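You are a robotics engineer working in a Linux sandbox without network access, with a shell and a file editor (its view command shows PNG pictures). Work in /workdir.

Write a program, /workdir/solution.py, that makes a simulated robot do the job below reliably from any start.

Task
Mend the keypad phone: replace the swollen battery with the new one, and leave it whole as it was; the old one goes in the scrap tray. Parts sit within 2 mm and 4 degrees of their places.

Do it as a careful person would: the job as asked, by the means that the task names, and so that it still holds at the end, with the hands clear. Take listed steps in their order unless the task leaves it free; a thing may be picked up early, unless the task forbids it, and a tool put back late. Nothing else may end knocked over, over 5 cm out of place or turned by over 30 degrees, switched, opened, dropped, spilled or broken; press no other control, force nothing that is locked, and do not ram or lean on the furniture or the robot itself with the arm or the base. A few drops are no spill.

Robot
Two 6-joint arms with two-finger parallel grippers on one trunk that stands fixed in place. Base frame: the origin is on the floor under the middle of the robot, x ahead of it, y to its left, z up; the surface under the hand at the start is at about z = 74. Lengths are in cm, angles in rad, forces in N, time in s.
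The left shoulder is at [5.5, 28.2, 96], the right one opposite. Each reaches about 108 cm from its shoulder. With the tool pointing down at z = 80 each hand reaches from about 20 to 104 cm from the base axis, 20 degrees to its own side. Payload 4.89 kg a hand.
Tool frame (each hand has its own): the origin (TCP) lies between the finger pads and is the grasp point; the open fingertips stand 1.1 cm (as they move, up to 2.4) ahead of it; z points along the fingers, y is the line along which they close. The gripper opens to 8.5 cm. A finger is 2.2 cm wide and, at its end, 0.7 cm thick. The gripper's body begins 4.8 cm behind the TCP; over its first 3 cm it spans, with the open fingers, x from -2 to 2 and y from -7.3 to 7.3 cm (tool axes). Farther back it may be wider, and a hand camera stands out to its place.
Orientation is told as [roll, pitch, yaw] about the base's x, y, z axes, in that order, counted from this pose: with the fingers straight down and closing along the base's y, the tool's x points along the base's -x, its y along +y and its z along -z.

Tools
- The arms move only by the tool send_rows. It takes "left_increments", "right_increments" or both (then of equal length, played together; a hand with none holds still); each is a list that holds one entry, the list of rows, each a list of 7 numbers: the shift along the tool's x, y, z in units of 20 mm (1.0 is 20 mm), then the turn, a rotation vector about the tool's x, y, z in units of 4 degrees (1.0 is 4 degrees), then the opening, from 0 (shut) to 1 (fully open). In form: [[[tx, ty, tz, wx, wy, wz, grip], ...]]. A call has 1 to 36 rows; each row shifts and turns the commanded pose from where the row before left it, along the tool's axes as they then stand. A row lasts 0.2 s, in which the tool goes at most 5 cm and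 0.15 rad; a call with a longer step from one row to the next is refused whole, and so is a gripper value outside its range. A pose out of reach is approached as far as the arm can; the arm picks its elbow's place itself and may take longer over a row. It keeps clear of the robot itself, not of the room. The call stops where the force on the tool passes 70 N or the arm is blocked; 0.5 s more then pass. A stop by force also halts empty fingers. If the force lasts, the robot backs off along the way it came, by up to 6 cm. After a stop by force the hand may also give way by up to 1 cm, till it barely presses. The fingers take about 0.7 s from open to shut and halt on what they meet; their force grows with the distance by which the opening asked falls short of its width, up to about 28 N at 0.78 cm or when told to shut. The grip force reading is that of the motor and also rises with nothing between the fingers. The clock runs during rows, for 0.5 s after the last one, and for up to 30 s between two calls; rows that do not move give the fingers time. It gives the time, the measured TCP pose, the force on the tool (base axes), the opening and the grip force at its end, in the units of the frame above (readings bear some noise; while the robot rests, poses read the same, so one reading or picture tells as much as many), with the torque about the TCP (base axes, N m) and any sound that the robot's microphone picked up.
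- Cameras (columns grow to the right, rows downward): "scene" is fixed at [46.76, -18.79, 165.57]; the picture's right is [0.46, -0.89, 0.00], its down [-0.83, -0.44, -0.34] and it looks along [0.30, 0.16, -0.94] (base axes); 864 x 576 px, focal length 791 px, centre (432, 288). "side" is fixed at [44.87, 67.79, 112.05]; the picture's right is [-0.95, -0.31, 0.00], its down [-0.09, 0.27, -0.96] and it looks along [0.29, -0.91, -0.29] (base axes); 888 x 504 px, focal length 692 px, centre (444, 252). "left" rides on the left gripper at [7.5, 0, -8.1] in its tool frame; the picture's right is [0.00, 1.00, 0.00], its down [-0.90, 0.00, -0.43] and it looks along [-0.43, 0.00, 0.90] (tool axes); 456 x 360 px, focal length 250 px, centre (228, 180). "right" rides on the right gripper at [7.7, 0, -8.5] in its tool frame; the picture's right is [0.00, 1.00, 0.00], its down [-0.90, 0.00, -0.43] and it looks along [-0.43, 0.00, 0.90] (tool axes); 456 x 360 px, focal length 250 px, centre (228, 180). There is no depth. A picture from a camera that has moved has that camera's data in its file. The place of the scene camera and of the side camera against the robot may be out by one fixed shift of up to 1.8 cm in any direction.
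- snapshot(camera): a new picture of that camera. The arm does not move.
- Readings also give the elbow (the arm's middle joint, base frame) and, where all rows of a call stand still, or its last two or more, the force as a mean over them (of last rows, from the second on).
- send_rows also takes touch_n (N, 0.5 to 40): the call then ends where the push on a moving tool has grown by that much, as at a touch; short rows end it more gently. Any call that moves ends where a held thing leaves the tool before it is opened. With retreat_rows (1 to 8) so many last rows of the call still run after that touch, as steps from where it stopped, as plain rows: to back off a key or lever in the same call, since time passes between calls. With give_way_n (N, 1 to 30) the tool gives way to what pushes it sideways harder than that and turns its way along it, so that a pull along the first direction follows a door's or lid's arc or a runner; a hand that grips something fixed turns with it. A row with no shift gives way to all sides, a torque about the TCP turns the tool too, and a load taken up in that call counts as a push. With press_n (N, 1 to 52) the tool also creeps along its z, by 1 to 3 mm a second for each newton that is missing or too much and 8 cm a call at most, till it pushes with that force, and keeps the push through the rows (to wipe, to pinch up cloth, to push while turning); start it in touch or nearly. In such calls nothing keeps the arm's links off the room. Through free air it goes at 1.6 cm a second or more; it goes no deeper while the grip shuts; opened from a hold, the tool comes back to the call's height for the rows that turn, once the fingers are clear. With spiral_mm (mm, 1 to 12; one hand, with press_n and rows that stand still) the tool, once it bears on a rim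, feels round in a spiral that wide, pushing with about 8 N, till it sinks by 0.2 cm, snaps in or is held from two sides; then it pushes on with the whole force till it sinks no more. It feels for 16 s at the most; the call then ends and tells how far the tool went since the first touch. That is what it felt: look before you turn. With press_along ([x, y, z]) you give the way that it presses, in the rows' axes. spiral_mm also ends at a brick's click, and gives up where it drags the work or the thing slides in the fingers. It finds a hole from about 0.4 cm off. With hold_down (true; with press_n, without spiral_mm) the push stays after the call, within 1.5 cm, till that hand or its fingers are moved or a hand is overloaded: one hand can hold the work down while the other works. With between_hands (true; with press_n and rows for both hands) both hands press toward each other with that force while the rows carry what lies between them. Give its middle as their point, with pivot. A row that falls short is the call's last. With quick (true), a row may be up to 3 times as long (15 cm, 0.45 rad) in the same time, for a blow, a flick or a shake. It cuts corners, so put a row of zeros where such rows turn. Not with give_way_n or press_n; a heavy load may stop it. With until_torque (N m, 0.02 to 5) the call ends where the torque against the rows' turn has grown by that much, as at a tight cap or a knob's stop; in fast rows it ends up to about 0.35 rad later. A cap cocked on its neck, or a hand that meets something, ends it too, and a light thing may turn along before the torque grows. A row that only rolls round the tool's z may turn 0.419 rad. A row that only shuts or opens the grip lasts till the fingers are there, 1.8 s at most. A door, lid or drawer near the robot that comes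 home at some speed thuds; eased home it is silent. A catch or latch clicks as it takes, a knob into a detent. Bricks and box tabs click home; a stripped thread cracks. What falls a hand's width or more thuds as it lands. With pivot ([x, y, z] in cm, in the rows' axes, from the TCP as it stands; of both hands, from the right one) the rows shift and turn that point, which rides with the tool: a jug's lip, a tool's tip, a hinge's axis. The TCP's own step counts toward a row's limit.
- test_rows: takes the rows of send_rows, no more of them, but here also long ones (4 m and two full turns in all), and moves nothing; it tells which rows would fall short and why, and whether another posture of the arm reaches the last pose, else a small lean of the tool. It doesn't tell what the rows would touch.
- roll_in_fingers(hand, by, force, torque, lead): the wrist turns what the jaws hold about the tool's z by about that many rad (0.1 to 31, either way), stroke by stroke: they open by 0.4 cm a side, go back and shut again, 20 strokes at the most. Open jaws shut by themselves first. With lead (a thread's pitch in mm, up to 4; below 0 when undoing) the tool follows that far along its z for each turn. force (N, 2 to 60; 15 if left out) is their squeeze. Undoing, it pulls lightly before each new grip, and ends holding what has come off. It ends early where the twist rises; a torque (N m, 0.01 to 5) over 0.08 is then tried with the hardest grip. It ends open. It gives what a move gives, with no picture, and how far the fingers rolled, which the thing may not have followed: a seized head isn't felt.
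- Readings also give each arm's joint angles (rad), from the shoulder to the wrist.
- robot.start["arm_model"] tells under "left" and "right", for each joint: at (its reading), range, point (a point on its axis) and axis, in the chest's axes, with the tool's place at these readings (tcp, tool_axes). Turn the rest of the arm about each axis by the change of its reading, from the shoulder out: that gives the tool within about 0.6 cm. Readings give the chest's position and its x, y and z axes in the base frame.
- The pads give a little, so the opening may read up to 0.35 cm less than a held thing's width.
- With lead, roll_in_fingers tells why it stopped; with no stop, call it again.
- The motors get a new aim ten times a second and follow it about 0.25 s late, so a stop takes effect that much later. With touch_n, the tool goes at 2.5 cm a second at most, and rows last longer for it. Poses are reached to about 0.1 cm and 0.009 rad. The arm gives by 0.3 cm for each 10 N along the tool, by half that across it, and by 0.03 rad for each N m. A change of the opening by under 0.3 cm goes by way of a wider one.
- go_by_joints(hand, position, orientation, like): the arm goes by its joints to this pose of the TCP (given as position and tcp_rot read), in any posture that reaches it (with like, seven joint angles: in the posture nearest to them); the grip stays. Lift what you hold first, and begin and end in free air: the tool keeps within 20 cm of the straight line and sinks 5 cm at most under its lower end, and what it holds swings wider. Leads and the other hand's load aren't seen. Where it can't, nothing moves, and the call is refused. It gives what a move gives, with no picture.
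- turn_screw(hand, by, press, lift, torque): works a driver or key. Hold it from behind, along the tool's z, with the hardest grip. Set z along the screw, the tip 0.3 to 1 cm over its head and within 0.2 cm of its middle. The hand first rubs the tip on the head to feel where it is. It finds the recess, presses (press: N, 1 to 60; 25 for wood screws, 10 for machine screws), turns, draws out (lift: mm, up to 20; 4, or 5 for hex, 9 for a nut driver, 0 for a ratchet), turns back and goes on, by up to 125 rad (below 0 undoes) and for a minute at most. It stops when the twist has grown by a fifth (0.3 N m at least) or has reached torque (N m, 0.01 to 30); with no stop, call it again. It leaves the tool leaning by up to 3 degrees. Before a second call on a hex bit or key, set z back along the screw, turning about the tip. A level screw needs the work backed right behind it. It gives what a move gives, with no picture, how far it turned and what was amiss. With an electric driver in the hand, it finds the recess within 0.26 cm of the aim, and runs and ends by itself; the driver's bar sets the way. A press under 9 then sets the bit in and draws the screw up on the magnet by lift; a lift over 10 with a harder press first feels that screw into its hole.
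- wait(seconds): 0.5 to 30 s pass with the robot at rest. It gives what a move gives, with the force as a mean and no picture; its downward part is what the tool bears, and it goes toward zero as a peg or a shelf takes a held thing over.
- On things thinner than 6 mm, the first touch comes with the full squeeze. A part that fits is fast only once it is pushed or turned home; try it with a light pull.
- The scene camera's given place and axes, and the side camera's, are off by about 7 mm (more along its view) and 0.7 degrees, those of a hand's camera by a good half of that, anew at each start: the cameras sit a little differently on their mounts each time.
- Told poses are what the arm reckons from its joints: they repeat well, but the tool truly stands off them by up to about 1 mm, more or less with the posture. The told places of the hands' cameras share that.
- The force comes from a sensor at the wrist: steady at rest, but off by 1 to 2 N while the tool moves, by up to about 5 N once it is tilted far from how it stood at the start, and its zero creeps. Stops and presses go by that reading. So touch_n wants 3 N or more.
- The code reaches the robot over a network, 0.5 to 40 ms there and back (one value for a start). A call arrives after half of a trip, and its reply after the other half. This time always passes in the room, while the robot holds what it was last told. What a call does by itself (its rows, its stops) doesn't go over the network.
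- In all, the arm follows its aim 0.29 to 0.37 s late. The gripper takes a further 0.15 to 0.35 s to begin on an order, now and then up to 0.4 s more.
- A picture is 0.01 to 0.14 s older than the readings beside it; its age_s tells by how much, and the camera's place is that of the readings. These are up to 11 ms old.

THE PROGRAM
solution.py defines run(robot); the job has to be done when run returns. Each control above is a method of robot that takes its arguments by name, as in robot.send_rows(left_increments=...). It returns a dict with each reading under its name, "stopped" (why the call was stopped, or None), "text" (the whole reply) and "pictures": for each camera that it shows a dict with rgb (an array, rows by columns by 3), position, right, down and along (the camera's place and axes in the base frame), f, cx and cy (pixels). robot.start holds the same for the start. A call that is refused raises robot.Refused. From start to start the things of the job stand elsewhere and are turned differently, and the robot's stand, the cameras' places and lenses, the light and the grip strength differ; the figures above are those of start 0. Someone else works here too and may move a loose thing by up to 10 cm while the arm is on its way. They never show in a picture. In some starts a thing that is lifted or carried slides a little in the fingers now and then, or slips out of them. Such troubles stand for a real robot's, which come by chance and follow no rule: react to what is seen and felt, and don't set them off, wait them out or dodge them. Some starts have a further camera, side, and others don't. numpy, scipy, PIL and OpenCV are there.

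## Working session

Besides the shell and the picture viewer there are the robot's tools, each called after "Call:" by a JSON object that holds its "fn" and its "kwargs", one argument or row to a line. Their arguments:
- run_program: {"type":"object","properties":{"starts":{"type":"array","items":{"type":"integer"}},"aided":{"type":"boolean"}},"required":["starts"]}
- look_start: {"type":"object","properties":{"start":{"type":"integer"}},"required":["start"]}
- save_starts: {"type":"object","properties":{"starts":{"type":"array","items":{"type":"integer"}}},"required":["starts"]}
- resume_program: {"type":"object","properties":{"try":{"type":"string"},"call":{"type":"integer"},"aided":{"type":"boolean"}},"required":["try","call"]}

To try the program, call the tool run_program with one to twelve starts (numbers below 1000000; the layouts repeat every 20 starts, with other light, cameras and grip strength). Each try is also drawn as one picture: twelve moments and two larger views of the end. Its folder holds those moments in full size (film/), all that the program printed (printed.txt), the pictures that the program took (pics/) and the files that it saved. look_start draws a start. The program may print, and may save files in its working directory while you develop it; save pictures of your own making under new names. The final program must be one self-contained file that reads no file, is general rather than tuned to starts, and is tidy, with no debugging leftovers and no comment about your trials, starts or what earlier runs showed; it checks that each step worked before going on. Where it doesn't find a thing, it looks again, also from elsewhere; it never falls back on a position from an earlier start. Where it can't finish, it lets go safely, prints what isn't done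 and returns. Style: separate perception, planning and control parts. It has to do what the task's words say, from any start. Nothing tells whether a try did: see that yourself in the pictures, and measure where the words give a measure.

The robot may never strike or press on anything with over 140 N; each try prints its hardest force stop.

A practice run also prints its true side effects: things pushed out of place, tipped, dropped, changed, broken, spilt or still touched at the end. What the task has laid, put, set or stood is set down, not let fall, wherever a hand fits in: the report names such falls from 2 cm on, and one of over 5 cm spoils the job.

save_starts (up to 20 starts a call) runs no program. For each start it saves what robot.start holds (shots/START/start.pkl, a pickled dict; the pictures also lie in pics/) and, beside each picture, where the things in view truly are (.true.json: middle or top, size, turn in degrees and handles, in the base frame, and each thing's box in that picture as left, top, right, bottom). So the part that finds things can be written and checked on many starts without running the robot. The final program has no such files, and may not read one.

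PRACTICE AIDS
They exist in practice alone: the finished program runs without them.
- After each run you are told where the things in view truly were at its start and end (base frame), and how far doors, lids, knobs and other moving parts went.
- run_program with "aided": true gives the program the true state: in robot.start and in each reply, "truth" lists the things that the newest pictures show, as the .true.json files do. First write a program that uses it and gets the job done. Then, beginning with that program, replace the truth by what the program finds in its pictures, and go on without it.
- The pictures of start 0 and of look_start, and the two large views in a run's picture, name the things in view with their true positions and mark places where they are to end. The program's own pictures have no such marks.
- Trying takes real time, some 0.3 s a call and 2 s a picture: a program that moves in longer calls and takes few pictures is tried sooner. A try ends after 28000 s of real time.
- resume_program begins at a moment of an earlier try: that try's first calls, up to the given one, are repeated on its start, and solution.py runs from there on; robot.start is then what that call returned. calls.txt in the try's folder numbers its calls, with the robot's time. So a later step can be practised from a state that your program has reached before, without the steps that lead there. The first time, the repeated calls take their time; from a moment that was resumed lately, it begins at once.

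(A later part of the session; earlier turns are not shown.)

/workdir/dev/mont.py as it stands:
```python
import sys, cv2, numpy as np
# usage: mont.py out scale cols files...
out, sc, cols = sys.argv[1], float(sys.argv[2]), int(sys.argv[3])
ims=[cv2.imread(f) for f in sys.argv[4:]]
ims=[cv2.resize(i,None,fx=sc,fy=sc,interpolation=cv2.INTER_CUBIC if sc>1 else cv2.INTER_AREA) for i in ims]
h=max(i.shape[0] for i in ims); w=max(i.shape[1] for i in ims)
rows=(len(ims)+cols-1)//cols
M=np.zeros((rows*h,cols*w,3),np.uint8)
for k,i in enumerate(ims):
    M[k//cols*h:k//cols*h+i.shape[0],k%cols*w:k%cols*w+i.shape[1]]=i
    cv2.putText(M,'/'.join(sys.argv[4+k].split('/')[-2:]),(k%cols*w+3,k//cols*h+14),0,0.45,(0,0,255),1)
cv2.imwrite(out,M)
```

Call:
{"fn": "run_program", "kwargs": {
  "starts": [0],
  "aided": true
}}

```text
start 0: the program ran to its end; ended at 59 s after 40 calls; force stops 0; side effects: kp cover is still touched; picture: runs/003_start0/film.png
truly, at the start (base frame, cm): keypad phone middle [70.4, -7.8, 75.0], turned -107.0 degrees; new battery middle [75.0, 8.5, 75.6], turned -95.0 degrees; yellow back cover middle [70.0, -9.2, 75.5], turned -107.0 degrees; scrap top [77.5, -27.0, 74.4], turned -90.0 degrees; winding rod middle [80.6, 26.9, 79.2], turned -90.0 degrees; chuck body middle [67.5, 27.0, 75.4], turned -90.0 degrees; ball bearing middle [61.2, 27.0, 75.5], turned -90.0 degrees; tool housing middle [80.5, 20.0, 79.0], turned -90.0 degrees; collet middle [67.5, 20.0, 75.1], turned -90.0 degrees; knurled chuck nut middle [74.0, 23.5, 75.3], turned -90.0 degrees; nose piece middle [61.2, 20.0, 75.6], turned -90.0 degrees; grey parts board middle [71.0, 23.5, 75.4], turned -90.0 degrees; battery board middle [75.0, 8.5, 74.6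], turned -95.0 degrees; scrap tray middle [77.5, -27.0, 75.2], turned -90.0 degrees; gearbox middle [80.5, 50.0, 76.6], turned -90.0 degrees; leaflet middle [98.4, 38.5, 87.3], turned -90.0 degrees
truly, at the end (base frame, cm): keypad phone middle [70.5, -7.8, 75.9], turned -107.0 degrees; new battery middle [75.0, 8.5, 75.6], turned -95.0 degrees; yellow back cover middle [70.0, -9.2, 76.4], turned -107.0 degrees; battery board middle [75.0, 8.5, 74.6], turned -95.0 degrees; scrap tray middle [77.5, -27.0, 75.2], turned -90.0 degrees; winding rod middle [80.6, 26.9, 79.2], turned -90.0 degrees; chuck body middle [67.5, 27.0, 75.4], turned -90.0 degrees; ball bearing middle [61.2, 27.0, 75.5], turned -90.0 degrees; tool housing middle [80.5, 20.0, 79.0], turned -90.0 degrees; collet middle [67.5, 20.0, 75.1], turned -90.0 degrees; knurled chuck nut middle [74.0, 23.5, 75.3], turned -90.0 degrees; nose piece middle [61.2, 20.0, 75.6], turned -90.0 degrees; grey parts board middle [71.0, 23.5, 75.4], turned -90.0 degrees; leaflet middle [100.4, -19.2, 87.3], turned -104.0 degrees; gearbox middle [80.5, 50.0, 76.6], turned -90.0 degrees; leaflet middle [98.4, 38.5, 87.3], turned -90.0 degrees
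273] F=[-0.6 -0.4  0.3] T=[ 0.05 -0.07  0.  ] w=7.06 gf=0.0 stop=None {}
[50.4] right  grip 0.00 p=[70.02 -9.19 77.41] rot=[-0.004, -0.002, 1.273] F=[-0.5  0.1  0.9] T=[-0.11  0.04 -0.01] w=5.4 gf=27.3 stop=None {'left_mean force': [-0.16, 0.35, -0.4], 'right_mean force': [-0.5, 0.0, 0.79]}
[51.6] right  grip 0.00 p=[70.02 -9.19 77.41] rot=[-0.004, -0.002, 1.273] F=[-0.4 -0.2  1.1] T=[-0.07  0.04  0.  ] w=5.4 gf=27.6 stop=None {'left_mean force': [-0.1, 0.3, -0.44], 'right_mean force': [-0.35, 0.03, 0.91]}
      keypad phone [70.5, -7.8, 75.1] [12.4, 5.4, 2.1] -107.0 0 [74.0, 76.1]
      new battery [75.0, 8.5, 75.6] [5.6, 3.6, 0.6] -95.0 0 [75.3, 75.9]
      yellow back cover [70.1, -9.2, 75.5] [9.6, 5.4, 1.0] -107.0 0 [75.0, 76.1]
      battery board [75.0, 8.5, 74.6] [10.0, 9.0, 1.3] -95.0 0 [74.0, 75.3]
[53.1] right  p=[70.02 -9.2  77.46] rot=[-0.005, -0.005, 1.272] F=[-0.1 -0.1 -1.5] T=[-0.02  0.   -0.01] w=5.4 gf=27.7 stop=None {'left_mean force': [-0.06, 0.21, -0.56], 'right_mean force': [-0.11, -0.09, -1.49]}
[54.5] right  p=[70.01 -9.21 77.72] rot=[-0.005, -0.005, 1.272] F=[-0.7 -0.5 -1.3] T=[ 0.04 -0.11 -0.02] w=5.4 gf=27.2 stop=None {'left_mean force': [-0.15, 0.1, -0.67], 'right_mean force': [-0.41, -0.54, -1.51]}
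[55.9] right  p=[70.01 -9.2  77.87] rot=[-0.005, -0.005, 1.272] F=[-0.2 -0.8 -1.7] T=[ 0.09 -0.01 -0.01] w=5.4 gf=27.3 stop=None {'left_mean force': [-0.13, 0.02, -0.7], 'right_mean force': [0.03, -0.53, -1.89]}
[57.4] right  p=[70.01 -9.2  78.08] rot=[-0.005, -0.005, 1.272] F=[ 0.1 -0.3 -1.9] T=[ 0.01  0.02 -0.01] w=5.4 gf=27.4 stop=None {'left_mean force': [-0.19, 0.08, -0.59], 'right_mean force': [-0.07, -0.46, -1.89]}
[58.8] right  p=[70.01 -9.21 78.27] rot=[-0.005, -0.005, 1.272] F=[ 0.  -0.2 -1.9] T=[ 0.    0.02 -0.01] w=5.4 gf=27.5 stop=None {'left_mean force': [-0.24, 0.18, -0.57], 'right_mean force': [-0.08, -0.48, -1.98]}
      keypad phone [70.5, -7.8, 75.9] [12.4, 5.4, 2.1] -107.0 0 [74.9, 77.0]
      new battery [75.0, 8.5, 75.6] [5.6, 3.6, 0.6] -95.0 0 [75.3, 75.9]
      yellow back cover [70.0, -9.2, 76.4] [9.6, 5.4, 1.0] -107.0 1 [75.9, 77.0]
      battery board [75.0, 8.5, 74.6] [10.0, 9.0, 1.3] -95.0 0 [74.0, 75.3]
      keypad phone [70.5, -7.8, 75.9] [12.4, 5.4, 2.1] -107.0 0 [74.9, 77.0]
      new battery [75.0, 8.5, 75.6] [5.6, 3.6, 0.6] -95.0 0 [75.3, 75.9]
      yellow back cover [70.0, -9.2, 76.4] [9.6, 5.4, 1.0] -107.0 1 [75.9, 77.0]
      battery board [75.0, 8.5, 74.6] [10.0, 9.0, 1.3] -95.0 0 [74.0, 75.3]
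```

```bash
cd /workdir; R=$(ls -d runs/* | tail -1); echo $R; cut -c1-220 $R/printed.txt
```

```text
runs/003_start0
[2.7] right  to [ 60 -15  85] p=[ 60.02 -15.01  85.01] rot=[0.002, 0.004, 1.278] F=[ 0.4 -0.2 -0.1] T=[0.03 0.05 0.  ] w=8.53 gf=0.0 stop=None {}
[3.9] right  to [ 60.  -15.   75.7] p=[ 60.04 -14.97  75.74] rot=[-0.002, -0.004, 1.267] F=[0.2 0.2 0.5] T=[-0.04  0.02  0.  ] w=8.53 gf=0.0 stop=None {}
[5.1] right  grip 1.00 p=[ 60.03 -14.97  75.75] rot=[-0.002, -0.004, 1.267] F=[ 0.  -0.2 -0.1] T=[ 0.01 -0.01  0.  ] w=8.53 gf=0.1 stop=None {'left_mean force': [-0.18, 0.05, 0.07], 'right_mean force': [0.19, -0.05, 0.05
[8.5] right  to [ 60.  -15.   74.5] p=[ 60.03 -14.95  75.11] rot=[-0.002, -0.004, 1.276] F=[0.1 0.1 0.9] T=[0.   0.01 0.  ] w=8.53 gf=0.5 stop=stopped in row 14 (right hand): the force on the tool changed by as much as w
   tip model 1.0862575088788242 meas 1.1099999999999994
[9.3] right  to [ 60 -15  78] p=[ 60.   -15.    77.99] rot=[0.005, 0.004, 1.276] F=[ 0.3 -0.5 -0.3] T=[ 0.06  0.04 -0.03] w=8.53 gf=0.1 stop=None {}
[10.8] right  to [ 60.  -15.   76.4] p=[ 60.   -14.99  76.36] rot=[0.0, -0.004, 1.276] F=[ 0.  -0.2 -0.2] T=[0.01 0.   0.  ] w=6.52 gf=0.1 stop=None {}
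[12.0] right  grip 0.76 p=[ 60.   -14.99  76.37] rot=[0.0, -0.004, 1.276] F=[ 0.3 -0.3  0. ] T=[ 0.04  0.05 -0.01] w=6.52 gf=0.2 stop=None {'left_mean force': [-0.06, 0.4, -0.33], 'right_mean force': [0.19, -0.22, -0.13]
[15.5] right  to [ 60.  -15.   75.2] p=[ 60.01 -14.98  75.76] rot=[0.0, -0.002, 1.267] F=[0.  0.3 0.6] T=[-0.03  0.   -0.01] w=6.52 gf=0.2 stop=stopped in row 15 (right hand): the force on the tool changed by as much as 
   tip model 1.7943323636625381 meas 1.7600000000000051
[16.3] right  to [ 60 -15  78] p=[ 59.99 -14.99  77.97] rot=[-0.007, 0.004, 1.276] F=[ 0.1  0.  -0.6] T=[-0.01  0.03 -0.03] w=6.52 gf=0.0 stop=None {}
[17.8] right  to [ 60.   -15.    76.67] p=[ 59.97 -14.99  76.71] rot=[0.002, -0.002, 1.276] F=[ 0.2 -0.3 -0.1] T=[0.05 0.03 0.  ] w=5.44 gf=0.0 stop=None {}
[19.0] right  grip 0.64 p=[ 59.97 -14.99  76.71] rot=[0.002, -0.002, 1.276] F=[ 0.4 -0.6  0. ] T=[0.08 0.07 0.01] w=5.44 gf=0.1 stop=None {'left_mean force': [-0.05, -0.27, -0.39], 'right_mean force': [0.24, -0.29, -0.01
[22.3] right  to [ 60.   -15.    75.47] p=[ 60.01 -14.99  76.02] rot=[0.002, -0.002, 1.276] F=[-0.1 -0.4  0.4] T=[ 0.03 -0.01 -0.01] w=5.44 gf=0.1 stop=stopped in row 14 (right hand): the force on the tool changed by as 
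   tip model 2.057469688244127 meas 2.019999999999996
[23.1] right  to [ 60 -15  78] p=[ 59.95 -15.01  78.02] rot=[-0.003, 0.005, 1.267] F=[ 0.2 -0.3 -0.3] T=[ 0.03  0.04 -0.02] w=5.44 gf=0.2 stop=None {}
[24.6] right  to [ 60.   -15.    76.85] p=[ 59.98 -14.98  76.86] rot=[0.003, 0.0, 1.276] F=[-0.3 -0.1  0.1] T=[ 0.01 -0.06  0.  ] w=4.43 gf=0.0 stop=None {}
[25.8] right  grip 0.52 p=[ 59.98 -14.98  76.87] rot=[0.003, 0.0, 1.276] F=[ 0.2  0.  -0.3] T=[0.   0.02 0.  ] w=4.43 gf=0.0 stop=None {'left_mean force': [-0.25, 0.07, -0.26], 'right_mean force': [0.07, -0.19, -0.15]}
[28.9] right  to [ 60.   -15.    75.65] p=[ 60.   -15.    76.21] rot=[0.003, 0.0, 1.276] F=[ 0.3 -0.2  0.3] T=[ 0.01  0.03 -0.01] w=4.43 gf=0.1 stop=stopped in row 13 (right hand): the force on the tool changed by as muc
   tip model 2.2439493206783157 meas 2.2099999999999937
[29.8] right  to [ 60 -15  78] p=[ 59.99 -15.01  77.99] rot=[0.002, -0.002, 1.276] F=[ 0.2 -0.3 -0.6] T=[0.02 0.02 0.  ] w=4.43 gf=0.1 stop=None {}
[31.2] right  to [ 60.   -15.    76.96] p=[ 60.01 -14.99  77.01] rot=[0.002, -0.002, 1.276] F=[ 0.4 -0.1  0.4] T=[0.01 0.07 0.  ] w=3.6 gf=0.0 stop=None {}
[32.4] right  grip 0.42 p=[ 60.01 -14.99  77.01] rot=[0.002, -0.002, 1.276] F=[ 0.  -0.2  0. ] T=[0.02 0.01 0.  ] w=3.6 gf=0.0 stop=None {'left_mean force': [-0.17, 0.41, -0.17], 'right_mean force': [0.29, -0.2, 0.11]}
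[36.0] right  to [ 60.   -15.    75.76] p=[ 60.03 -14.99  76.31] rot=[-0.004, 0.005, 1.267] F=[-0.3 -0.4  0.2] T=[ 0.08 -0.03  0.  ] w=3.64 gf=0.2 stop=stopped in row 15 (right hand): the force on the tool changed by as 
   tip model 2.3535864512887885 meas 2.3100000000000023
[36.8] right  to [ 60 -15  78] p=[ 59.97 -15.06  78.01] rot=[-0.001, -0.002, 1.274] F=[-0.6 -0.3 -0.8] T=[ 0.03 -0.09 -0.01] w=3.64 gf=0.1 stop=None {}
[38.2] right  to [ 60.   -15.    77.09] p=[ 60.   -15.01  77.07] rot=[-0.001, -0.002, 1.272] F=[-0.1 -0.2 -0.4] T=[ 0.02 -0.01  0.  ] w=0.0 gf=21.7 stop=None {}
[39.5] right  grip 0.00 p=[ 60.   -15.01  77.07] rot=[-0.001, -0.002, 1.272] F=[ 0.1 -0.1 -0.4] T=[0.   0.01 0.  ] w=0.0 gf=20.9 stop=None {'left_mean force': [-0.04, 0.0, -0.49], 'right_mean force': [-0.06, -0.27, -0.29
[42.8] right  to [ 60.   -15.    75.89] p=[ 60.01 -14.98  76.4 ] rot=[-0.001, -0.002, 1.272] F=[-0.3  0.   0.3] T=[ 0.   -0.06  0.  ] w=0.0 gf=20.9 stop=stopped in row 14 (right hand): the force on the tool changed by as
   tip model 2.489455128028321 meas 2.4000000000000057
[43.6] right  to [ 60 -15  78] p=[ 59.99 -15.    77.95] rot=[0.003, 0.003, 1.283] F=[-0.2 -0.2 -0.4] T=[ 0.01 -0.02  0.  ] w=0.0 gf=21.2 stop=None {}
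clock: 42.8
left_position: [67.1, 26.45, 101.67]
left_tcp_rot: [0.0, 0.0, 0.0]
left_force: [0.1, 0.3, -0.4]
left_ft_torque: [-0.06, -0.01, -0.01]
left_grip_width: 8.53
left_grip_force: 0.1
left_joint angles: [0.035, 0.33, 0.0, 1.506, 1.838, 1.571, 0.035]
left_elbow: [19.7, 40.79, 136.2]
right_position: [60.01, -14.98, 76.4]
right_tcp_rot: [-0.001, -0.002, 1.272]
right_force: [-0.3, 0.0, 0.3]
right_ft_torque: [0.0, -0.06, 0.0]
right_grip_width: 0.0
right_grip_force: 20.9
right_joint angles: [0.239, 0.602, 0.0, 1.857, 2.463, 1.571, -1.033]
right_elbow: [29.21, -35.61, 131.0]
right joints allow a turn about the tool's z of: [4.014, -1.92]
chest position: [-0.0, -0.02, 96.0]
chest axes: [[1.0, 0.0, 0.0], [0.0, 1.0, 0.0], [0.0, 0.0, 1.0]]
stopped in row 14 (right hand): the force on the tool changed by as much as was asked; the commanded pose now lies on the row's line, as far along as the tool got
[44.7] right  to [ 60 -15  85] p=[ 60.   -15.01  85.09] rot=[-0.002, 0.0, 1.272] F=[-0.1 -0.5 -0.2] T=[ 0.05 -0.03 -0.01] w=7.06 gf=0.2 stop=None {}
[45.9] right  to [70.  -9.2 82. ] p=[69.97 -9.16 81.91] rot=[0.002, 0.004, 1.272] F=[-0.1 -0.6  0.3] T=[ 0.08 -0.04  0.01] w=7.06 gf=0.1 stop=None {}
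[47.5] right  to [70.   -9.2  77.32] p=[70.06 -9.21 77.35] rot=[-0.002, 0.0, 1.273] F=[-0.7 -0.1  0.5] T=[ 0.02 -0.11  0.01] w=7.06 gf=0.0 stop=None {}
[48.3] right  to [70.   -9.2  77.32] p=[70.06 -9.22 77.38] rot=[-0.002, 0.0, 1.273] F=[-0.6 -0.4  0.3] T=[ 0.05 -0.07  0.  ] w=7.06 gf=0.0 stop=None {}
[50.4] right  grip 0.00 p=[70.02 -9.19 77.41] rot=[-0.004, -0.002, 1.273] F=[-0.5  0.1  0.9] T=[-0.11  0.04 -0.01] w=5.4 gf=27.3 stop=None {'left_mean force': [-0.16, 0.35, -0.4], 'right_mean force': [-0.5, 0.0, 0.79]}
[51.6] right  grip 0.00 p=[70.02 -9.19 77.41] rot=[-0.004, -0.002, 1.273] F=[-0.4 -0.2  1.1] T=[-0.07  0.04  0.  ] w=5.4 gf=27.6 stop=None {'left_mean force': [-0.1, 0.3, -0.44], 'right_mean force': [-0.35, 0.03, 0.91]}
      keypad phone [70.5, -7.8, 75.1] [12.4, 5.4, 2.1] -107.0 0 [74.0, 76.1]
      new battery [75.0, 8.5, 75.6] [5.6, 3.6, 0.6] -95.0 0 [75.3, 75.9]
      yellow back cover [70.1, -9.2, 75.5] [9.6, 5.4, 1.0] -107.0 0 [75.0, 76.1]
      battery board [75.0, 8.5, 74.6] [10.0, 9.0, 1.3] -95.0 0 [74.0, 75.3]
[53.1] right  p=[70.02 -9.2  77.46] rot=[-0.005, -0.005, 1.272] F=[-0.1 -0.1 -1.5] T=[-0.02  0.   -0.01] w=5.4 gf=27.7 stop=None {'left_mean force': [-0.06, 0.21, -0.56], 'right_mean force': [-0.11, -0.09, -1.49]}
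[54.5] right  p=[70.01 -9.21 77.72] rot=[-0.005, -0.005, 1.272] F=[-0.7 -0.5 -1.3] T=[ 0.04 -0.11 -0.02] w=5.4 gf=27.2 stop=None {'left_mean force': [-0.15, 0.1, -0.67], 'right_mean force': [-0.41, -0.54, -1.51]}
[55.9] right  p=[70.01 -9.2  77.87] rot=[-0.005, -0.005, 1.272] F=[-0.2 -0.8 -1.7] T=[ 0.09 -0.01 -0.01] w=5.4 gf=27.3 stop=None {'left_mean force': [-0.13, 0.02, -0.7], 'right_mean force': [0.03, -0.53, -1.89]}
[57.4] right  p=[70.01 -9.2  78.08] rot=[-0.005, -0.005, 1.272] F=[ 0.1 -0.3 -1.9] T=[ 0.01  0.02 -0.01] w=5.4 gf=27.4 stop=None {'left_mean force': [-0.19, 0.08, -0.59], 'right_mean force': [-0.07, -0.46, -1.89]}
[58.8] right  p=[70.01 -9.21 78.27] rot=[-0.005, -0.005, 1.272] F=[ 0.  -0.2 -1.9] T=[ 0.    0.02 -0.01] w=5.4 gf=27.5 stop=None {'left_mean force': [-0.24, 0.18, -0.57], 'right_mean force': [-0.08, -0.48, -1.98]}
      keypad phone [70.5, -7.8, 75.9] [12.4, 5.4, 2.1] -107.0 0 [74.9, 77.0]
      new battery [75.0, 8.5, 75.6] [5.6, 3.6, 0.6] -95.0 0 [75.3, 75.9]
      yellow back cover [70.0, -9.2, 76.4] [9.6, 5.4, 1.0] -107.0 1 [75.9, 77.0]
      battery board [75.0, 8.5, 74.6] [10.0, 9.0, 1.3] -95.0 0 [74.0, 75.3]
      keypad phone [70.5, -7.8, 75.9] [12.4, 5.4, 2.1] -107.0 0 [74.9, 77.0]
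      new battery [75.0, 8.5, 75.6] [5.6, 3.6, 0.6] -95.0 0 [75.3, 75.9]
      yellow back cover [70.0, -9.2, 76.4] [9.6, 5.4, 1.0] -107.0 1 [75.9, 77.0]
      battery board [75.0, 8.5, 74.6] [10.0, 9.0, 1.3] -95.0 0 [74.0, 75.3]
```

```bash
cd /workdir; cat > dev/lib.py <<'EOF'
import math, pickle
import numpy as np
import cv2
from scipy.spatial.transform import Rotation as Rot
np.set_printoptions(precision=2, suppress=True, linewidth=200)
DOWN = np.diag([-1.0, 1.0, -1.0])
def rz(a): return Rot.from_euler('z', a).as_matrix()
def ry(a): return Rot.from_euler('y', a).as_matrix()
def rx(a): return Rot.from_euler('x', a).as_matrix()

class Arm:
    def __init__(s, robot, side):
        s.robot, s.side = robot, side
        s.take(robot.start); s.grip = min(1, s.width/8.5) if s.gf < 8 else 0
        s.cp, s.cR = s.p.copy(), s.R.copy()
    def take(s, r):
        s.r = r
        s.p = np.array(r[s.side+'_position'], float)
        s.R = Rot.from_euler('xyz', r[s.side+'_tcp_rot']).as_matrix() @ DOWN
        s.F = np.array(r.get(s.side+'_mean force', r[s.side+'_force'])); s.T = np.array(r[s.side+'_ft_torque'])
        s.width = r[s.side+'_grip_width']; s.gf = r[s.side+'_grip_force']
    def rows(s, p, R, step=4.0, ang=0.13, grip=None):
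        p0, R0 = s.cp, s.cR
        g = s.grip if grip is None else grip
        d = np.asarray(p, float)-p0
        w = Rot.from_matrix(R0.T@R).as_rotvec()
        n = max(1, math.ceil(np.linalg.norm(d)/step), math.ceil(np.linalg.norm(w)/ang))
        out = []
        for i in range(n):
            Ri = R0@Rot.from_rotvec(w*i/n).as_matrix()
            out.append([*map(float, Ri.T@d/n/2), *map(float, w/n/math.radians(4)), float(g)])
        return out
    def send(s, rows, tag='', **k):
        for i in range(0, len(rows), 36):
            r = s.robot.send_rows(**{s.side+'_increments': [rows[i:i+36]]}, **k)
            s.take(r); s.grip = rows[i:i+36][-1][6]
            p0 = s.cp.copy()
            for row in rows[i:i+36]:
                s.cp = s.cp + s.cR@np.array(row[:3])*2
                s.cR = s.cR@Rot.from_rotvec(np.array(row[3:6])*math.radians(4)).as_matrix()
            if r['stopped'] or 'press_n' in k:
                d = s.cp-p0
                if np.linalg.norm(d) > 1e-6 and 'press_n' not in k:
                    d /= np.linalg.norm(d); s.cp = p0 + d*(d@(s.p-p0))
                else: s.cp = s.p.copy()
                break
        o = 'left' if s.side=='right' else 'right'
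        extra = r['text'].split('chest axes')[-1].split('\n',1)[1:] 
        print(f"[{r['clock']:.1f}] {s.side[0]} {tag} p={s.p} e={s.p-s.cp} er={Rot.from_matrix(s.R@s.cR.T).as_rotvec()*1000} F={s.F} T={s.T} w={s.width} gf={s.gf} oF={r[o+'_force']}", *[e.replace('\n',' | ')[:230] for e in extra], {k: v for k, v in r.items() if 'sound' in k} or '')
        return r
    def go(s, p, R=None, step=4.0, ang=0.13, grip=None, tag='', still=0, **k):
        R = s.cR if R is None else R
        rows = s.rows(p, R, step, ang, grip)
        return s.send(rows+[[0,0,0,0,0,0,rows[-1][6]]]*still, tag=tag, **k)
    def dz(s, d, **k): return s.go(s.cp+[0,0,d], **k)
    def set_grip(s, g, n=1, tag=''):
        return s.send([[0,0,0,0,0,0,g]]*n, tag=tag+f' grip {g:.2f}')
    def snap(s, name=None, cam=None):
        r = s.robot.snapshot(camera=cam or s.side)
        pic = r['pictures'][cam or s.side]
        if name:
            pickle.dump((pic, r.get('truth'), s.p, s.R), open(name+'.pkl','wb'))
            cv2.imwrite(name+'.png', pic['rgb'][..., ::-1])
        return pic, r

def things(r):
    t = r['truth']
    if isinstance(t, dict) and 'things' in t: t = t['things']
    return {x['name']: x for x in t}
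def tip(w): return 1.06 + math.sqrt(5.715**2-(w/2-0.49)**2) - 4.3045
def show(r, keys=('phone','cover','batter','shield','plate','inner','orange')):
    for n,t in things(r).items():
        if any(k in n for k in keys): print('     ', n, t.get('centre', t.get('top')), t['size'], t['yaw'], t.get('tilt'), t.get('foot_top_z'))
CAM = np.array([7.7,0,-8.5]); AL = np.array([-0.43,0,0.9]); AL/=np.linalg.norm(AL)
def view(a, target, dist, R, name):
    p = np.asarray(target) - R@AL*dist - R@CAM
    a.go(p, R)
    return a.snap(name)
EOF
cat > dev/ex3.py <<'EOF'
def run(robot):
    th = things(robot.start)
    ph = np.array(th['keypad phone']['centre']); yaw = math.radians(th['keypad phone']['yaw'])
    cv = np.array(th['yellow back cover']['centre'])
    u = np.array([math.cos(yaw), math.sin(yaw), 0])
    a = Arm(robot, 'right'); b = Arm(robot, 'left')
    R = rz(yaw+math.pi)@DOWN
    RL = rz(yaw)@ry(-0.38)@DOWN
    head = ph - 4.8*u; head[2] = 76.1
    q = head - RL[:,2]*2.4 + [0,0,0.4]
    b.go(q+[0,0,14], RL, grip=0.15)
    b.go(q+[0,0,1], RL)
    b.dz(-2, step=0.1, touch_n=4)
    b.snap('l0')
    a.go([cv[0],cv[1],86], R, grip=7/8.5)
    z = 75.2+tip(5.4)
    a.go([cv[0],cv[1],z], R, step=1)
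    a.snap('g0s','side'); a.snap('g0c','scene')
    a.set_grip(0)
    b.send([[0,0,0,0,0,0,b.grip]]*5, press_n=20, press_along=list(map(float,RL.T@[0,0,-1])), hold_down=True)
    for i in range(12):
        r = a.dz(0.12, still=2)
    pic, r = a.snap('g2'); show(r)
    pic, r = a.snap('g2s','side'); show(r)
    a.dz(4)
    pic, r = a.snap('g3s','side'); show(r)
    b.snap('l1')
EOF
cat dev/lib.py dev/ex3.py > solution.py
```

```text
(no output)
```

Call:
{"fn": "run_program", "kwargs": {
  "starts": [0],
  "aided": true
}}

```text
start 0: the program ran to its end; ended at 34 s after 27 calls; force stops 0; side effects: kp phone is still touched; kp cover is still touched; picture: runs/004_start0/film.png
truly, at the start (base frame, cm): keypad phone middle [70.4, -7.8, 75.0], turned -107.0 degrees; new battery middle [75.0, 8.5, 75.6], turned -95.0 degrees; yellow back cover middle [70.0, -9.2, 75.5], turned -107.0 degrees; scrap top [77.5, -27.0, 74.4], turned -90.0 degrees; winding rod middle [80.6, 26.9, 79.2], turned -90.0 degrees; chuck body middle [67.5, 27.0, 75.4], turned -90.0 degrees; ball bearing middle [61.2, 27.0, 75.5], turned -90.0 degrees; tool housing middle [80.5, 20.0, 79.0], turned -90.0 degrees; collet middle [67.5, 20.0, 75.1], turned -90.0 degrees; knurled chuck nut middle [74.0, 23.5, 75.3], turned -90.0 degrees; nose piece middle [61.2, 20.0, 75.6], turned -90.0 degrees; grey parts board middle [71.0, 23.5, 75.4], turned -90.0 degrees; battery board middle [75.0, 8.5, 74.6], turned -95.0 degrees; scrap tray middle [77.5, -27.0, 75.2], turned -90.0 degrees; gearbox middle [80.5, 50.0, 76.6], turned -90.0 degrees; leaflet middle [98.4, 38.5, 87.3], turned -90.0 degrees
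truly, at the end (base frame, cm): keypad phone middle [70.4, -7.9, 75.0], turned -107.0 degrees; new battery middle [75.0, 8.5, 75.6], turned -95.0 degrees; battery seal middle [70.0, -9.2, 75.4], turned -107.0 degrees; yellow back cover middle [70.1, -9.2, 81.0], turned -107.0 degrees; battery board middle [75.0, 8.5, 74.6], turned -95.0 degrees; scrap tray middle [77.5, -27.0, 75.2], turned -90.0 degrees; collet middle [67.5, 20.0, 75.1], turned -90.0 degrees; tool housing middle [80.5, 20.0, 79.0], turned -90.0 degrees; nose piece middle [61.2, 20.0, 75.6], turned -90.0 degrees; knurled chuck nut middle [74.0, 23.5, 75.3], turned -90.0 degrees; grey parts board middle [71.0, 23.5, 75.4], turned -90.0 degrees; chuck body middle [67.5, 27.0, 75.4], turned -90.0 degrees; winding rod middle [80.6, 26.9, 79.2], turned -90.0 degrees; leaflet middle [100.4, -19.2, 87.3], turned -104.0 degrees; ball bearing middle [61.2, 27.0, 75.5], turned -90.0 degrees
=5.4 gf=27.0 oF=[-4.0, 2.4, 19.1] 
[23.7] r  p=[70.   -9.19 77.92] e=[0.   0.01 0.09] er=[-1.91  0.58 -0.09] F=[ 0.09 -0.06 -0.42] T=[ 0.04 -0.04 -0.02] w=5.4 gf=27.3 oF=[-4.2, 2.4, 18.9] 
[24.9] r  p=[69.96 -9.19 78.05] e=[-0.04  0.01  0.1 ] er=[-1.91  0.58 -0.09] F=[-0.01 -0.21 -0.39] T=[-0.01 -0.03 -0.01] w=5.4 gf=27.4 oF=[-4.3, 2.5, 18.9] 
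[26.1] r  p=[70.   -9.22 78.13] e=[ 0.   -0.02  0.06] er=[-1.91  0.58 -0.09] F=[ 0.1  -0.19 -0.34] T=[ 0.04  0.01 -0.01] w=5.4 gf=27.7 oF=[-4.3, 2.5, 19.5] 
[27.3] r  p=[70.02 -9.19 78.33] e=[0.02 0.01 0.14] er=[ 0.    0.   -0.09] F=[-0.25 -0.31 -0.42] T=[ 0.02  0.   -0.01] w=5.4 gf=27.7 oF=[-4.0, 2.1, 19.0] 
[28.6] r  p=[69.97 -9.27 78.41] e=[-0.03 -0.07  0.1 ] er=[ 0.    0.   -0.09] F=[ 0.01 -0.19 -0.43] T=[ 0.    0.03 -0.01] w=5.4 gf=27.6 oF=[-4.1, 2.6, 19.0] 
[29.8] r  p=[70.05 -9.2  78.56] e=[0.05 0.   0.13] er=[ 0.    0.   -0.09] F=[ 0.08 -0.06 -0.65] T=[-0.03 -0.01 -0.01] w=5.4 gf=27.4 oF=[-4.0, 2.5, 19.1] 
[31.0] r  p=[70.  -9.2 78.6] e=[0.   0.   0.05] er=[-1.91  0.58 -0.09] F=[ 0.26 -0.2  -0.7 ] T=[0.02 0.05 0.  ] w=5.4 gf=27.9 oF=[-4.1, 2.5, 19.5] 
[32.2] r  p=[69.98 -9.23 78.81] e=[-0.02 -0.03  0.14] er=[ 0.    0.   -0.09] F=[-0.1  -0.28 -0.61] T=[ 0.05 -0.02 -0.02] w=5.4 gf=27.3 oF=[-4.1, 2.5, 19.2] 
      keypad phone [70.4, -7.9, 75.0] [12.4, 5.4, 2.1] -107.0 0 [74.0, 76.1]
      new battery [75.0, 8.5, 75.6] [5.6, 3.6, 0.6] -95.0 0 [75.3, 75.9]
      yellow back cover [70.0, -9.2, 77.1] [9.6, 5.4, 1.0] -107.0 0 [76.5, 77.6]
      battery board [75.0, 8.5, 74.6] [10.0, 9.0, 1.3] -95.0 0 [74.0, 75.3]
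      keypad phone [70.4, -7.9, 75.0] [12.4, 5.4, 2.1] -107.0 0 [74.0, 76.1]
      new battery [75.0, 8.5, 75.6] [5.6, 3.6, 0.6] -95.0 0 [75.3, 75.9]
      battery seal [70.0, -9.2, 75.4] [6.3, 4.3, 0.9] -107.0 0 [75.0, 75.9]
      yellow back cover [70.0, -9.2, 77.1] [9.6, 5.4, 1.0] -107.0 0 [76.5, 77.6]
      battery board [75.0, 8.5, 74.6] [10.0, 9.0, 1.3] -95.0 0 [74.0, 75.3]
[34.0] r  p=[70.07 -9.23 82.7 ] e=[ 0.07 -0.03  0.03] er=[-1.91  0.58 -0.09] F=[-0.3 -0.2 -1. ] T=[ 0.01 -0.06  0.  ] w=5.4 gf=27.5 oF=[-3.8, 2.3, 18.9] 
      keypad phone [70.4, -7.9, 75.0] [12.4, 5.4, 2.1] -107.0 0 [74.0, 76.1]
      new battery [75.0, 8.5, 75.6] [5.6, 3.6, 0.6] -95.0 0 [75.3, 75.9]
      battery seal [70.0, -9.2, 75.4] [6.3, 4.3, 0.9] -107.0 0 [75.0, 75.9]
      yellow back cover [70.1, -9.2, 81.0] [9.6, 5.4, 1.0] -107.0 0 [80.4, 81.5]
      battery board [75.0, 8.5, 74.6] [10.0, 9.0, 1.3] -95.0 0 [74.0, 75.3]
```

```bash
cd /workdir; R=$(ls -d runs/* | tail -1); echo $R; head -24 $R/printed.txt | cut -c1-330; python3 dev/mont.py view/m.png 1 2 $R/g0s.png $R/g0c.png $R/g3s.png $R/l1.png
```

```text
runs/004_start0
[3.7] l  p=[72.03 -2.39 92.69] e=[-0.03 -0.03 -0.04] er=[-0.96  0.29  0.5 ] F=[ 1.7  1.1 -1.4] T=[-0.2   0.29 -0.04] w=1.22 gf=0.0 oF=[0.0, 0.3, -0.4] 
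[5.1] l  p=[72.06 -2.32 79.74] e=[-0.    0.04  0.01] er=[-1.91  0.58  0.5 ] F=[ 1.7  1.5 -1.1] T=[-0.23  0.28 -0.03] w=1.22 gf=0.1 oF=[-0.1, -0.3, -0.2] 
[8.6] l  p=[72.11 -2.29 78.69] e=[0.05 0.07 0.  ] er=[-1.91  0.58  0.5 ] F=[ 2.   1.  -0.2] T=[-0.17  0.3  -0.04] w=1.22 gf=0.1 oF=[0.0, 0.0, -0.2] stopped in row 15 (left hand): the force on the tool changed by as much as was asked; the commanded pose now lies on the row's line, as far along as the tool got 
[11.3] r  p=[69.99 -9.19 86.01] e=[-0.01  0.01  0.01] er=[ 1.91 -0.58 -0.09] F=[ 0.3 -0.5 -0.2] T=[0.05 0.04 0.  ] w=6.98 gf=0.1 oF=[1.6, 1.1, -1.2] 
[13.8] r  p=[69.99 -9.18 77.23] e=[-0.01  0.02  0.  ] er=[-0.96  0.29 -0.09] F=[-0.1 -0.5 -0.1] T=[ 0.07 -0.03  0.  ] w=6.98 gf=0.1 oF=[1.9, 1.4, -1.3] 
[15.9] r  grip 0.00 p=[69.99 -9.22 77.26] e=[-0.01 -0.02  0.03] er=[-0.37  2.2  -0.09] F=[-0.07 -0.37  0.26] T=[ 0.03  0.04 -0.01] w=5.4 gf=27.8 oF=[1.6, 1.5, -1.2] 
[17.5] l  p=[72.14 -2.28 78.67] e=[0. 0. 0.] er=[-3.82  1.17 -0.5 ] F=[-3.39  2.78 16.4 ] T=[-0.07  0.48 -0.02] w=1.33 gf=2.0 oF=[2.2, -0.4, -0.2] 
[18.7] r  p=[70.   -9.21 77.29] e=[ 0.   -0.01 -0.06] er=[-4.2   3.37 -0.1 ] F=[ 3.18  0.49 -1.81] T=[-0.1   0.08 -0.03] w=5.4 gf=28.0 oF=[-4.3, 3.1, 19.5] 
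[20.0] r  p=[70.   -9.19 77.32] e=[ 0.    0.01 -0.15] er=[-8.02  4.54 -0.1 ] F=[ 4.05  1.15 -4.04] T=[-0.17  0.09 -0.05] w=5.4 gf=27.7 oF=[-4.6, 3.2, 19.2] 
[21.2] r  p=[69.95 -9.21 77.68] e=[-0.05 -0.01  0.09] er=[ 0.    0.   -0.09] F=[ 0.03 -0.15 -0.39] T=[-0.03 -0.02 -0.02] w=5.4 gf=27.8 oF=[-4.1, 2.5, 19.0] heard: pop 
[22.4] r  p=[69.99 -9.25 77.84] e=[-0.01 -0.05  0.13] er=[ 0.    0.   -0.09] F=[-0.04 -0.04 -0.45] T=[ 0.03 -0.03 -0.02] w=5.4 gf=27.0 oF=[-4.0, 2.4, 19.1] 
[23.7] r  p=[70.   -9.19 77.92] e=[0.   0.01 0.09] er=[-1.91  0.58 -0.09] F=[ 0.09 -0.06 -0.42] T=[ 0.04 -0.04 -0.02] w=5.4 gf=27.3 oF=[-4.2, 2.4, 18.9] 
[24.9] r  p=[69.96 -9.19 78.05] e=[-0.04  0.01  0.1 ] er=[-1.91  0.58 -0.09] F=[-0.01 -0.21 -0.39] T=[-0.01 -0.03 -0.01] w=5.4 gf=27.4 oF=[-4.3, 2.5, 18.9] 
[26.1] r  p=[70.   -9.22 78.13] e=[ 0.   -0.02  0.06] er=[-1.91  0.58 -0.09] F=[ 0.1  -0.19 -0.34] T=[ 0.04  0.01 -0.01] w=5.4 gf=27.7 oF=[-4.3, 2.5, 19.5] 
[27.3] r  p=[70.02 -9.19 78.33] e=[0.02 0.01 0.14] er=[ 0.    0.   -0.09] F=[-0.25 -0.31 -0.42] T=[ 0.02  0.   -0.01] w=5.4 gf=27.7 oF=[-4.0, 2.1, 19.0] 
[28.6] r  p=[69.97 -9.27 78.41] e=[-0.03 -0.07  0.1 ] er=[ 0.    0.   -0.09] F=[ 0.01 -0.19 -0.43] T=[ 0.    0.03 -0.01] w=5.4 gf=27.6 oF=[-4.1, 2.6, 19.0] 
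[29.8] r  p=[70.05 -9.2  78.56] e=[0.05 0.   0.13] er=[ 0.    0.   -0.09] F=[ 0.08 -0.06 -0.65] T=[-0.03 -0.01 -0.01] w=5.4 gf=27.4 oF=[-4.0, 2.5, 19.1] 
[31.0] r  p=[70.  -9.2 78.6] e=[0.   0.   0.05] er=[-1.91  0.58 -0.09] F=[ 0.26 -0.2  -0.7 ] T=[0.02 0.05 0.  ] w=5.4 gf=27.9 oF=[-4.1, 2.5, 19.5] 
[32.2] r  p=[69.98 -9.23 78.81] e=[-0.02 -0.03  0.14] er=[ 0.    0.   -0.09] F=[-0.1  -0.28 -0.61] T=[ 0.05 -0.02 -0.02] w=5.4 gf=27.3 oF=[-4.1, 2.5, 19.2] 
      keypad phone [70.4, -7.9, 75.0] [12.4, 5.4, 2.1] -107.0 0 [74.0, 76.1]
      new battery [75.0, 8.5, 75.6] [5.6, 3.6, 0.6] -95.0 0 [75.3, 75.9]
      yellow back cover [70.0, -9.2, 77.1] [9.6, 5.4, 1.0] -107.0 0 [76.5, 77.6]
      battery board [75.0, 8.5, 74.6] [10.0, 9.0, 1.3] -95.0 0 [74.0, 75.3]
      keypad phone [70.4, -7.9, 75.0] [12.4, 5.4, 2.1] -107.0 0 [74.0, 76.1]
```

View /workdir/view/m.png

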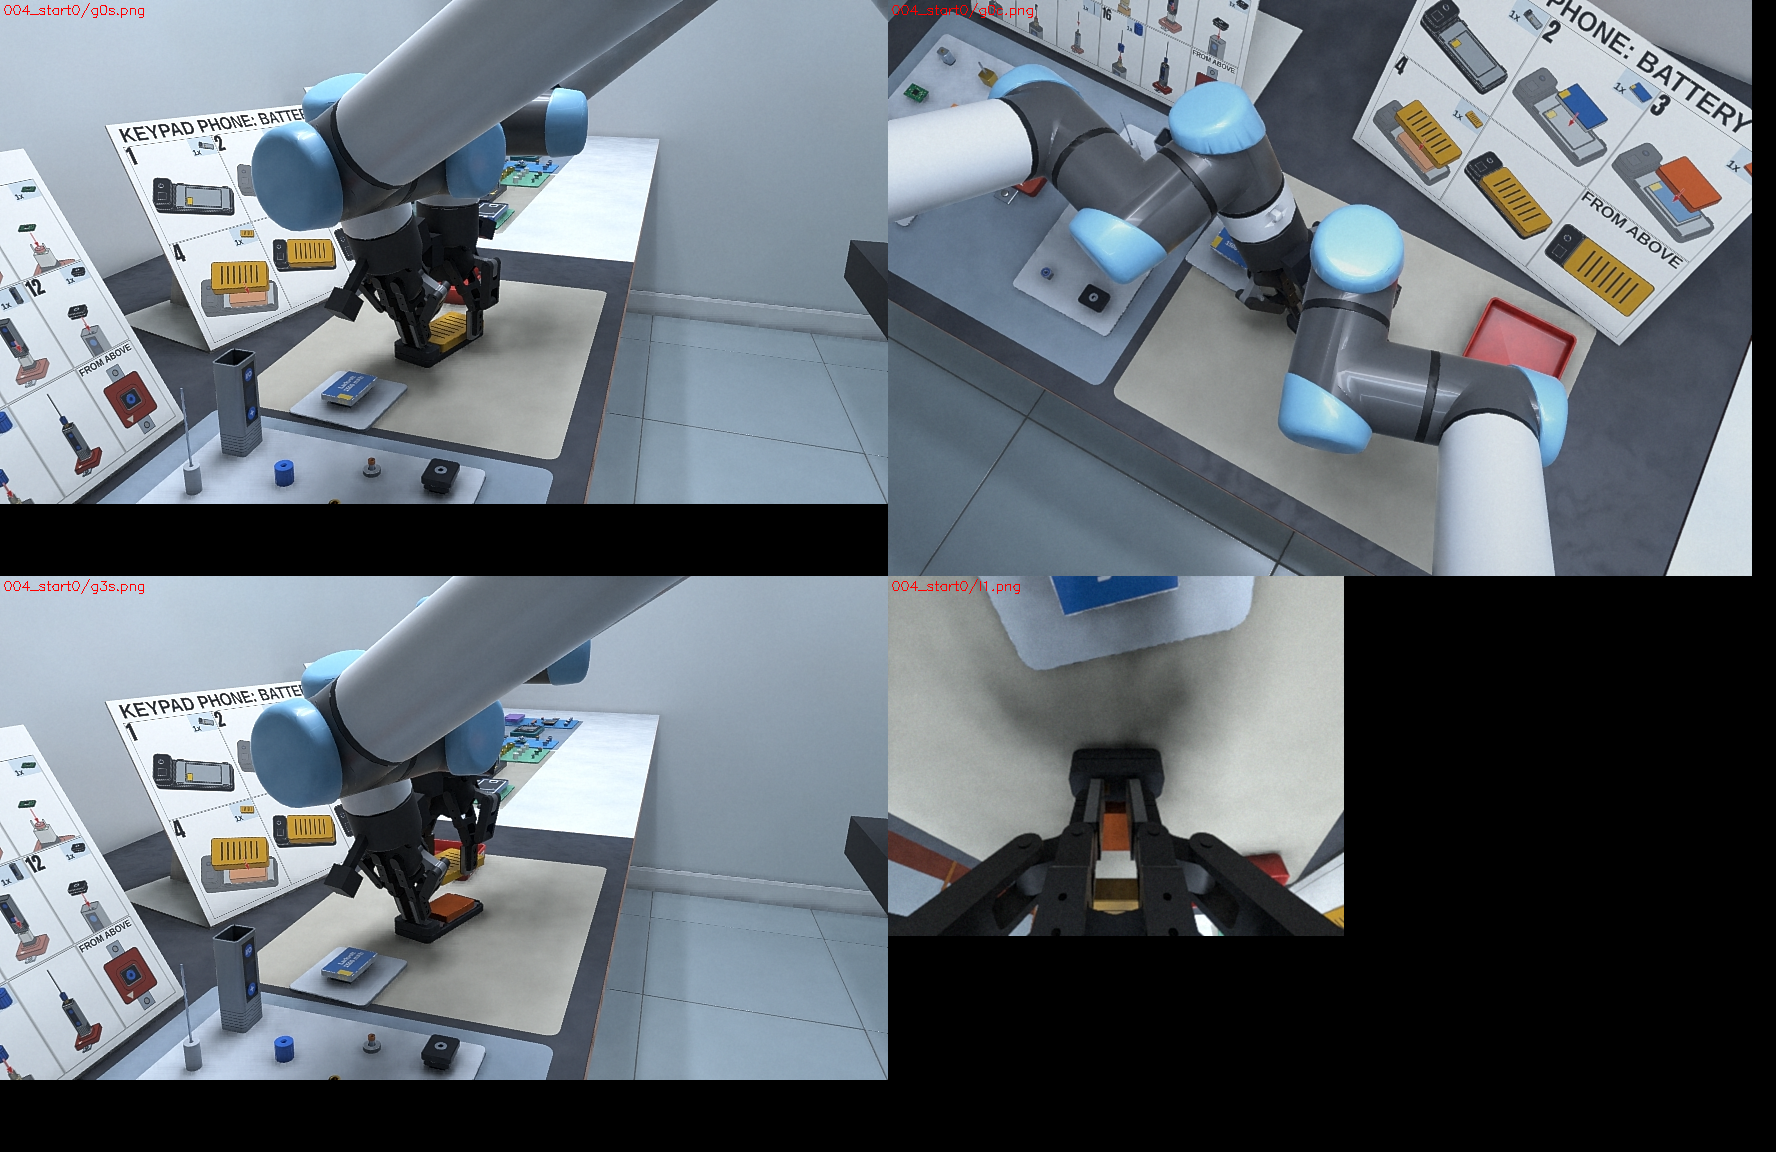

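```bash
cd /workdir; cat > dev/ex4.py <<'EOF'
def run(robot):
    ph = np.array([70.4,-7.9,75]); yaw = math.radians(-107)
    cv = np.array([70.0,-9.2,75.5])
    u = np.array([math.cos(yaw), math.sin(yaw), 0])
    a = Arm(robot, 'right'); b = Arm(robot, 'left')
    R = rz(yaw+math.pi)@DOWN
    RL = b.cR.copy(); q = b.cp.copy()
    b.dz(14); b.go(b.cp+[0,15,3])
    a.go([56,-12,82], R); a.go([56,-12,77], R)
    a.dz(-2, step=0.1, touch_n=3)
    a.set_grip(0.85); a.dz(8)
    pic, r = view(a, cv, 15.5, R@ry(-0.44), 'seal0'); show(r)
    pic, r = view(a, cv, 15, R@ry(0.1), 'seal1'); 
    a.go([70,-9,86], R)
    pic, r = view(a, cv, 15, rz(yaw+math.pi/2)@ry(-0.2)@DOWN, 'seal2'); 
    a.go([70,-9,86], R, grip=5.6/8.5)
    cv = np.array(things(r)['battery seal']['centre'])
    z = 75.25+tip(4.3)
    a.go([cv[0],cv[1],z], R, step=1)
    a.set_grip(0)
    a.snap('seal3')
    for i in range(8):
        r = a.dz(0.12, still=2)
    pic, r = a.snap('g2s','side'); show(r)
EOF
cat dev/lib.py dev/ex4.py > solution.py; tail -5 runs/004_start0/calls.txt
```

```text
23 32.3 s snapshot
24 32.3 s snapshot
25 34.0 s send_rows
26 34.0 s snapshot
27 34.1 s snapshot
```

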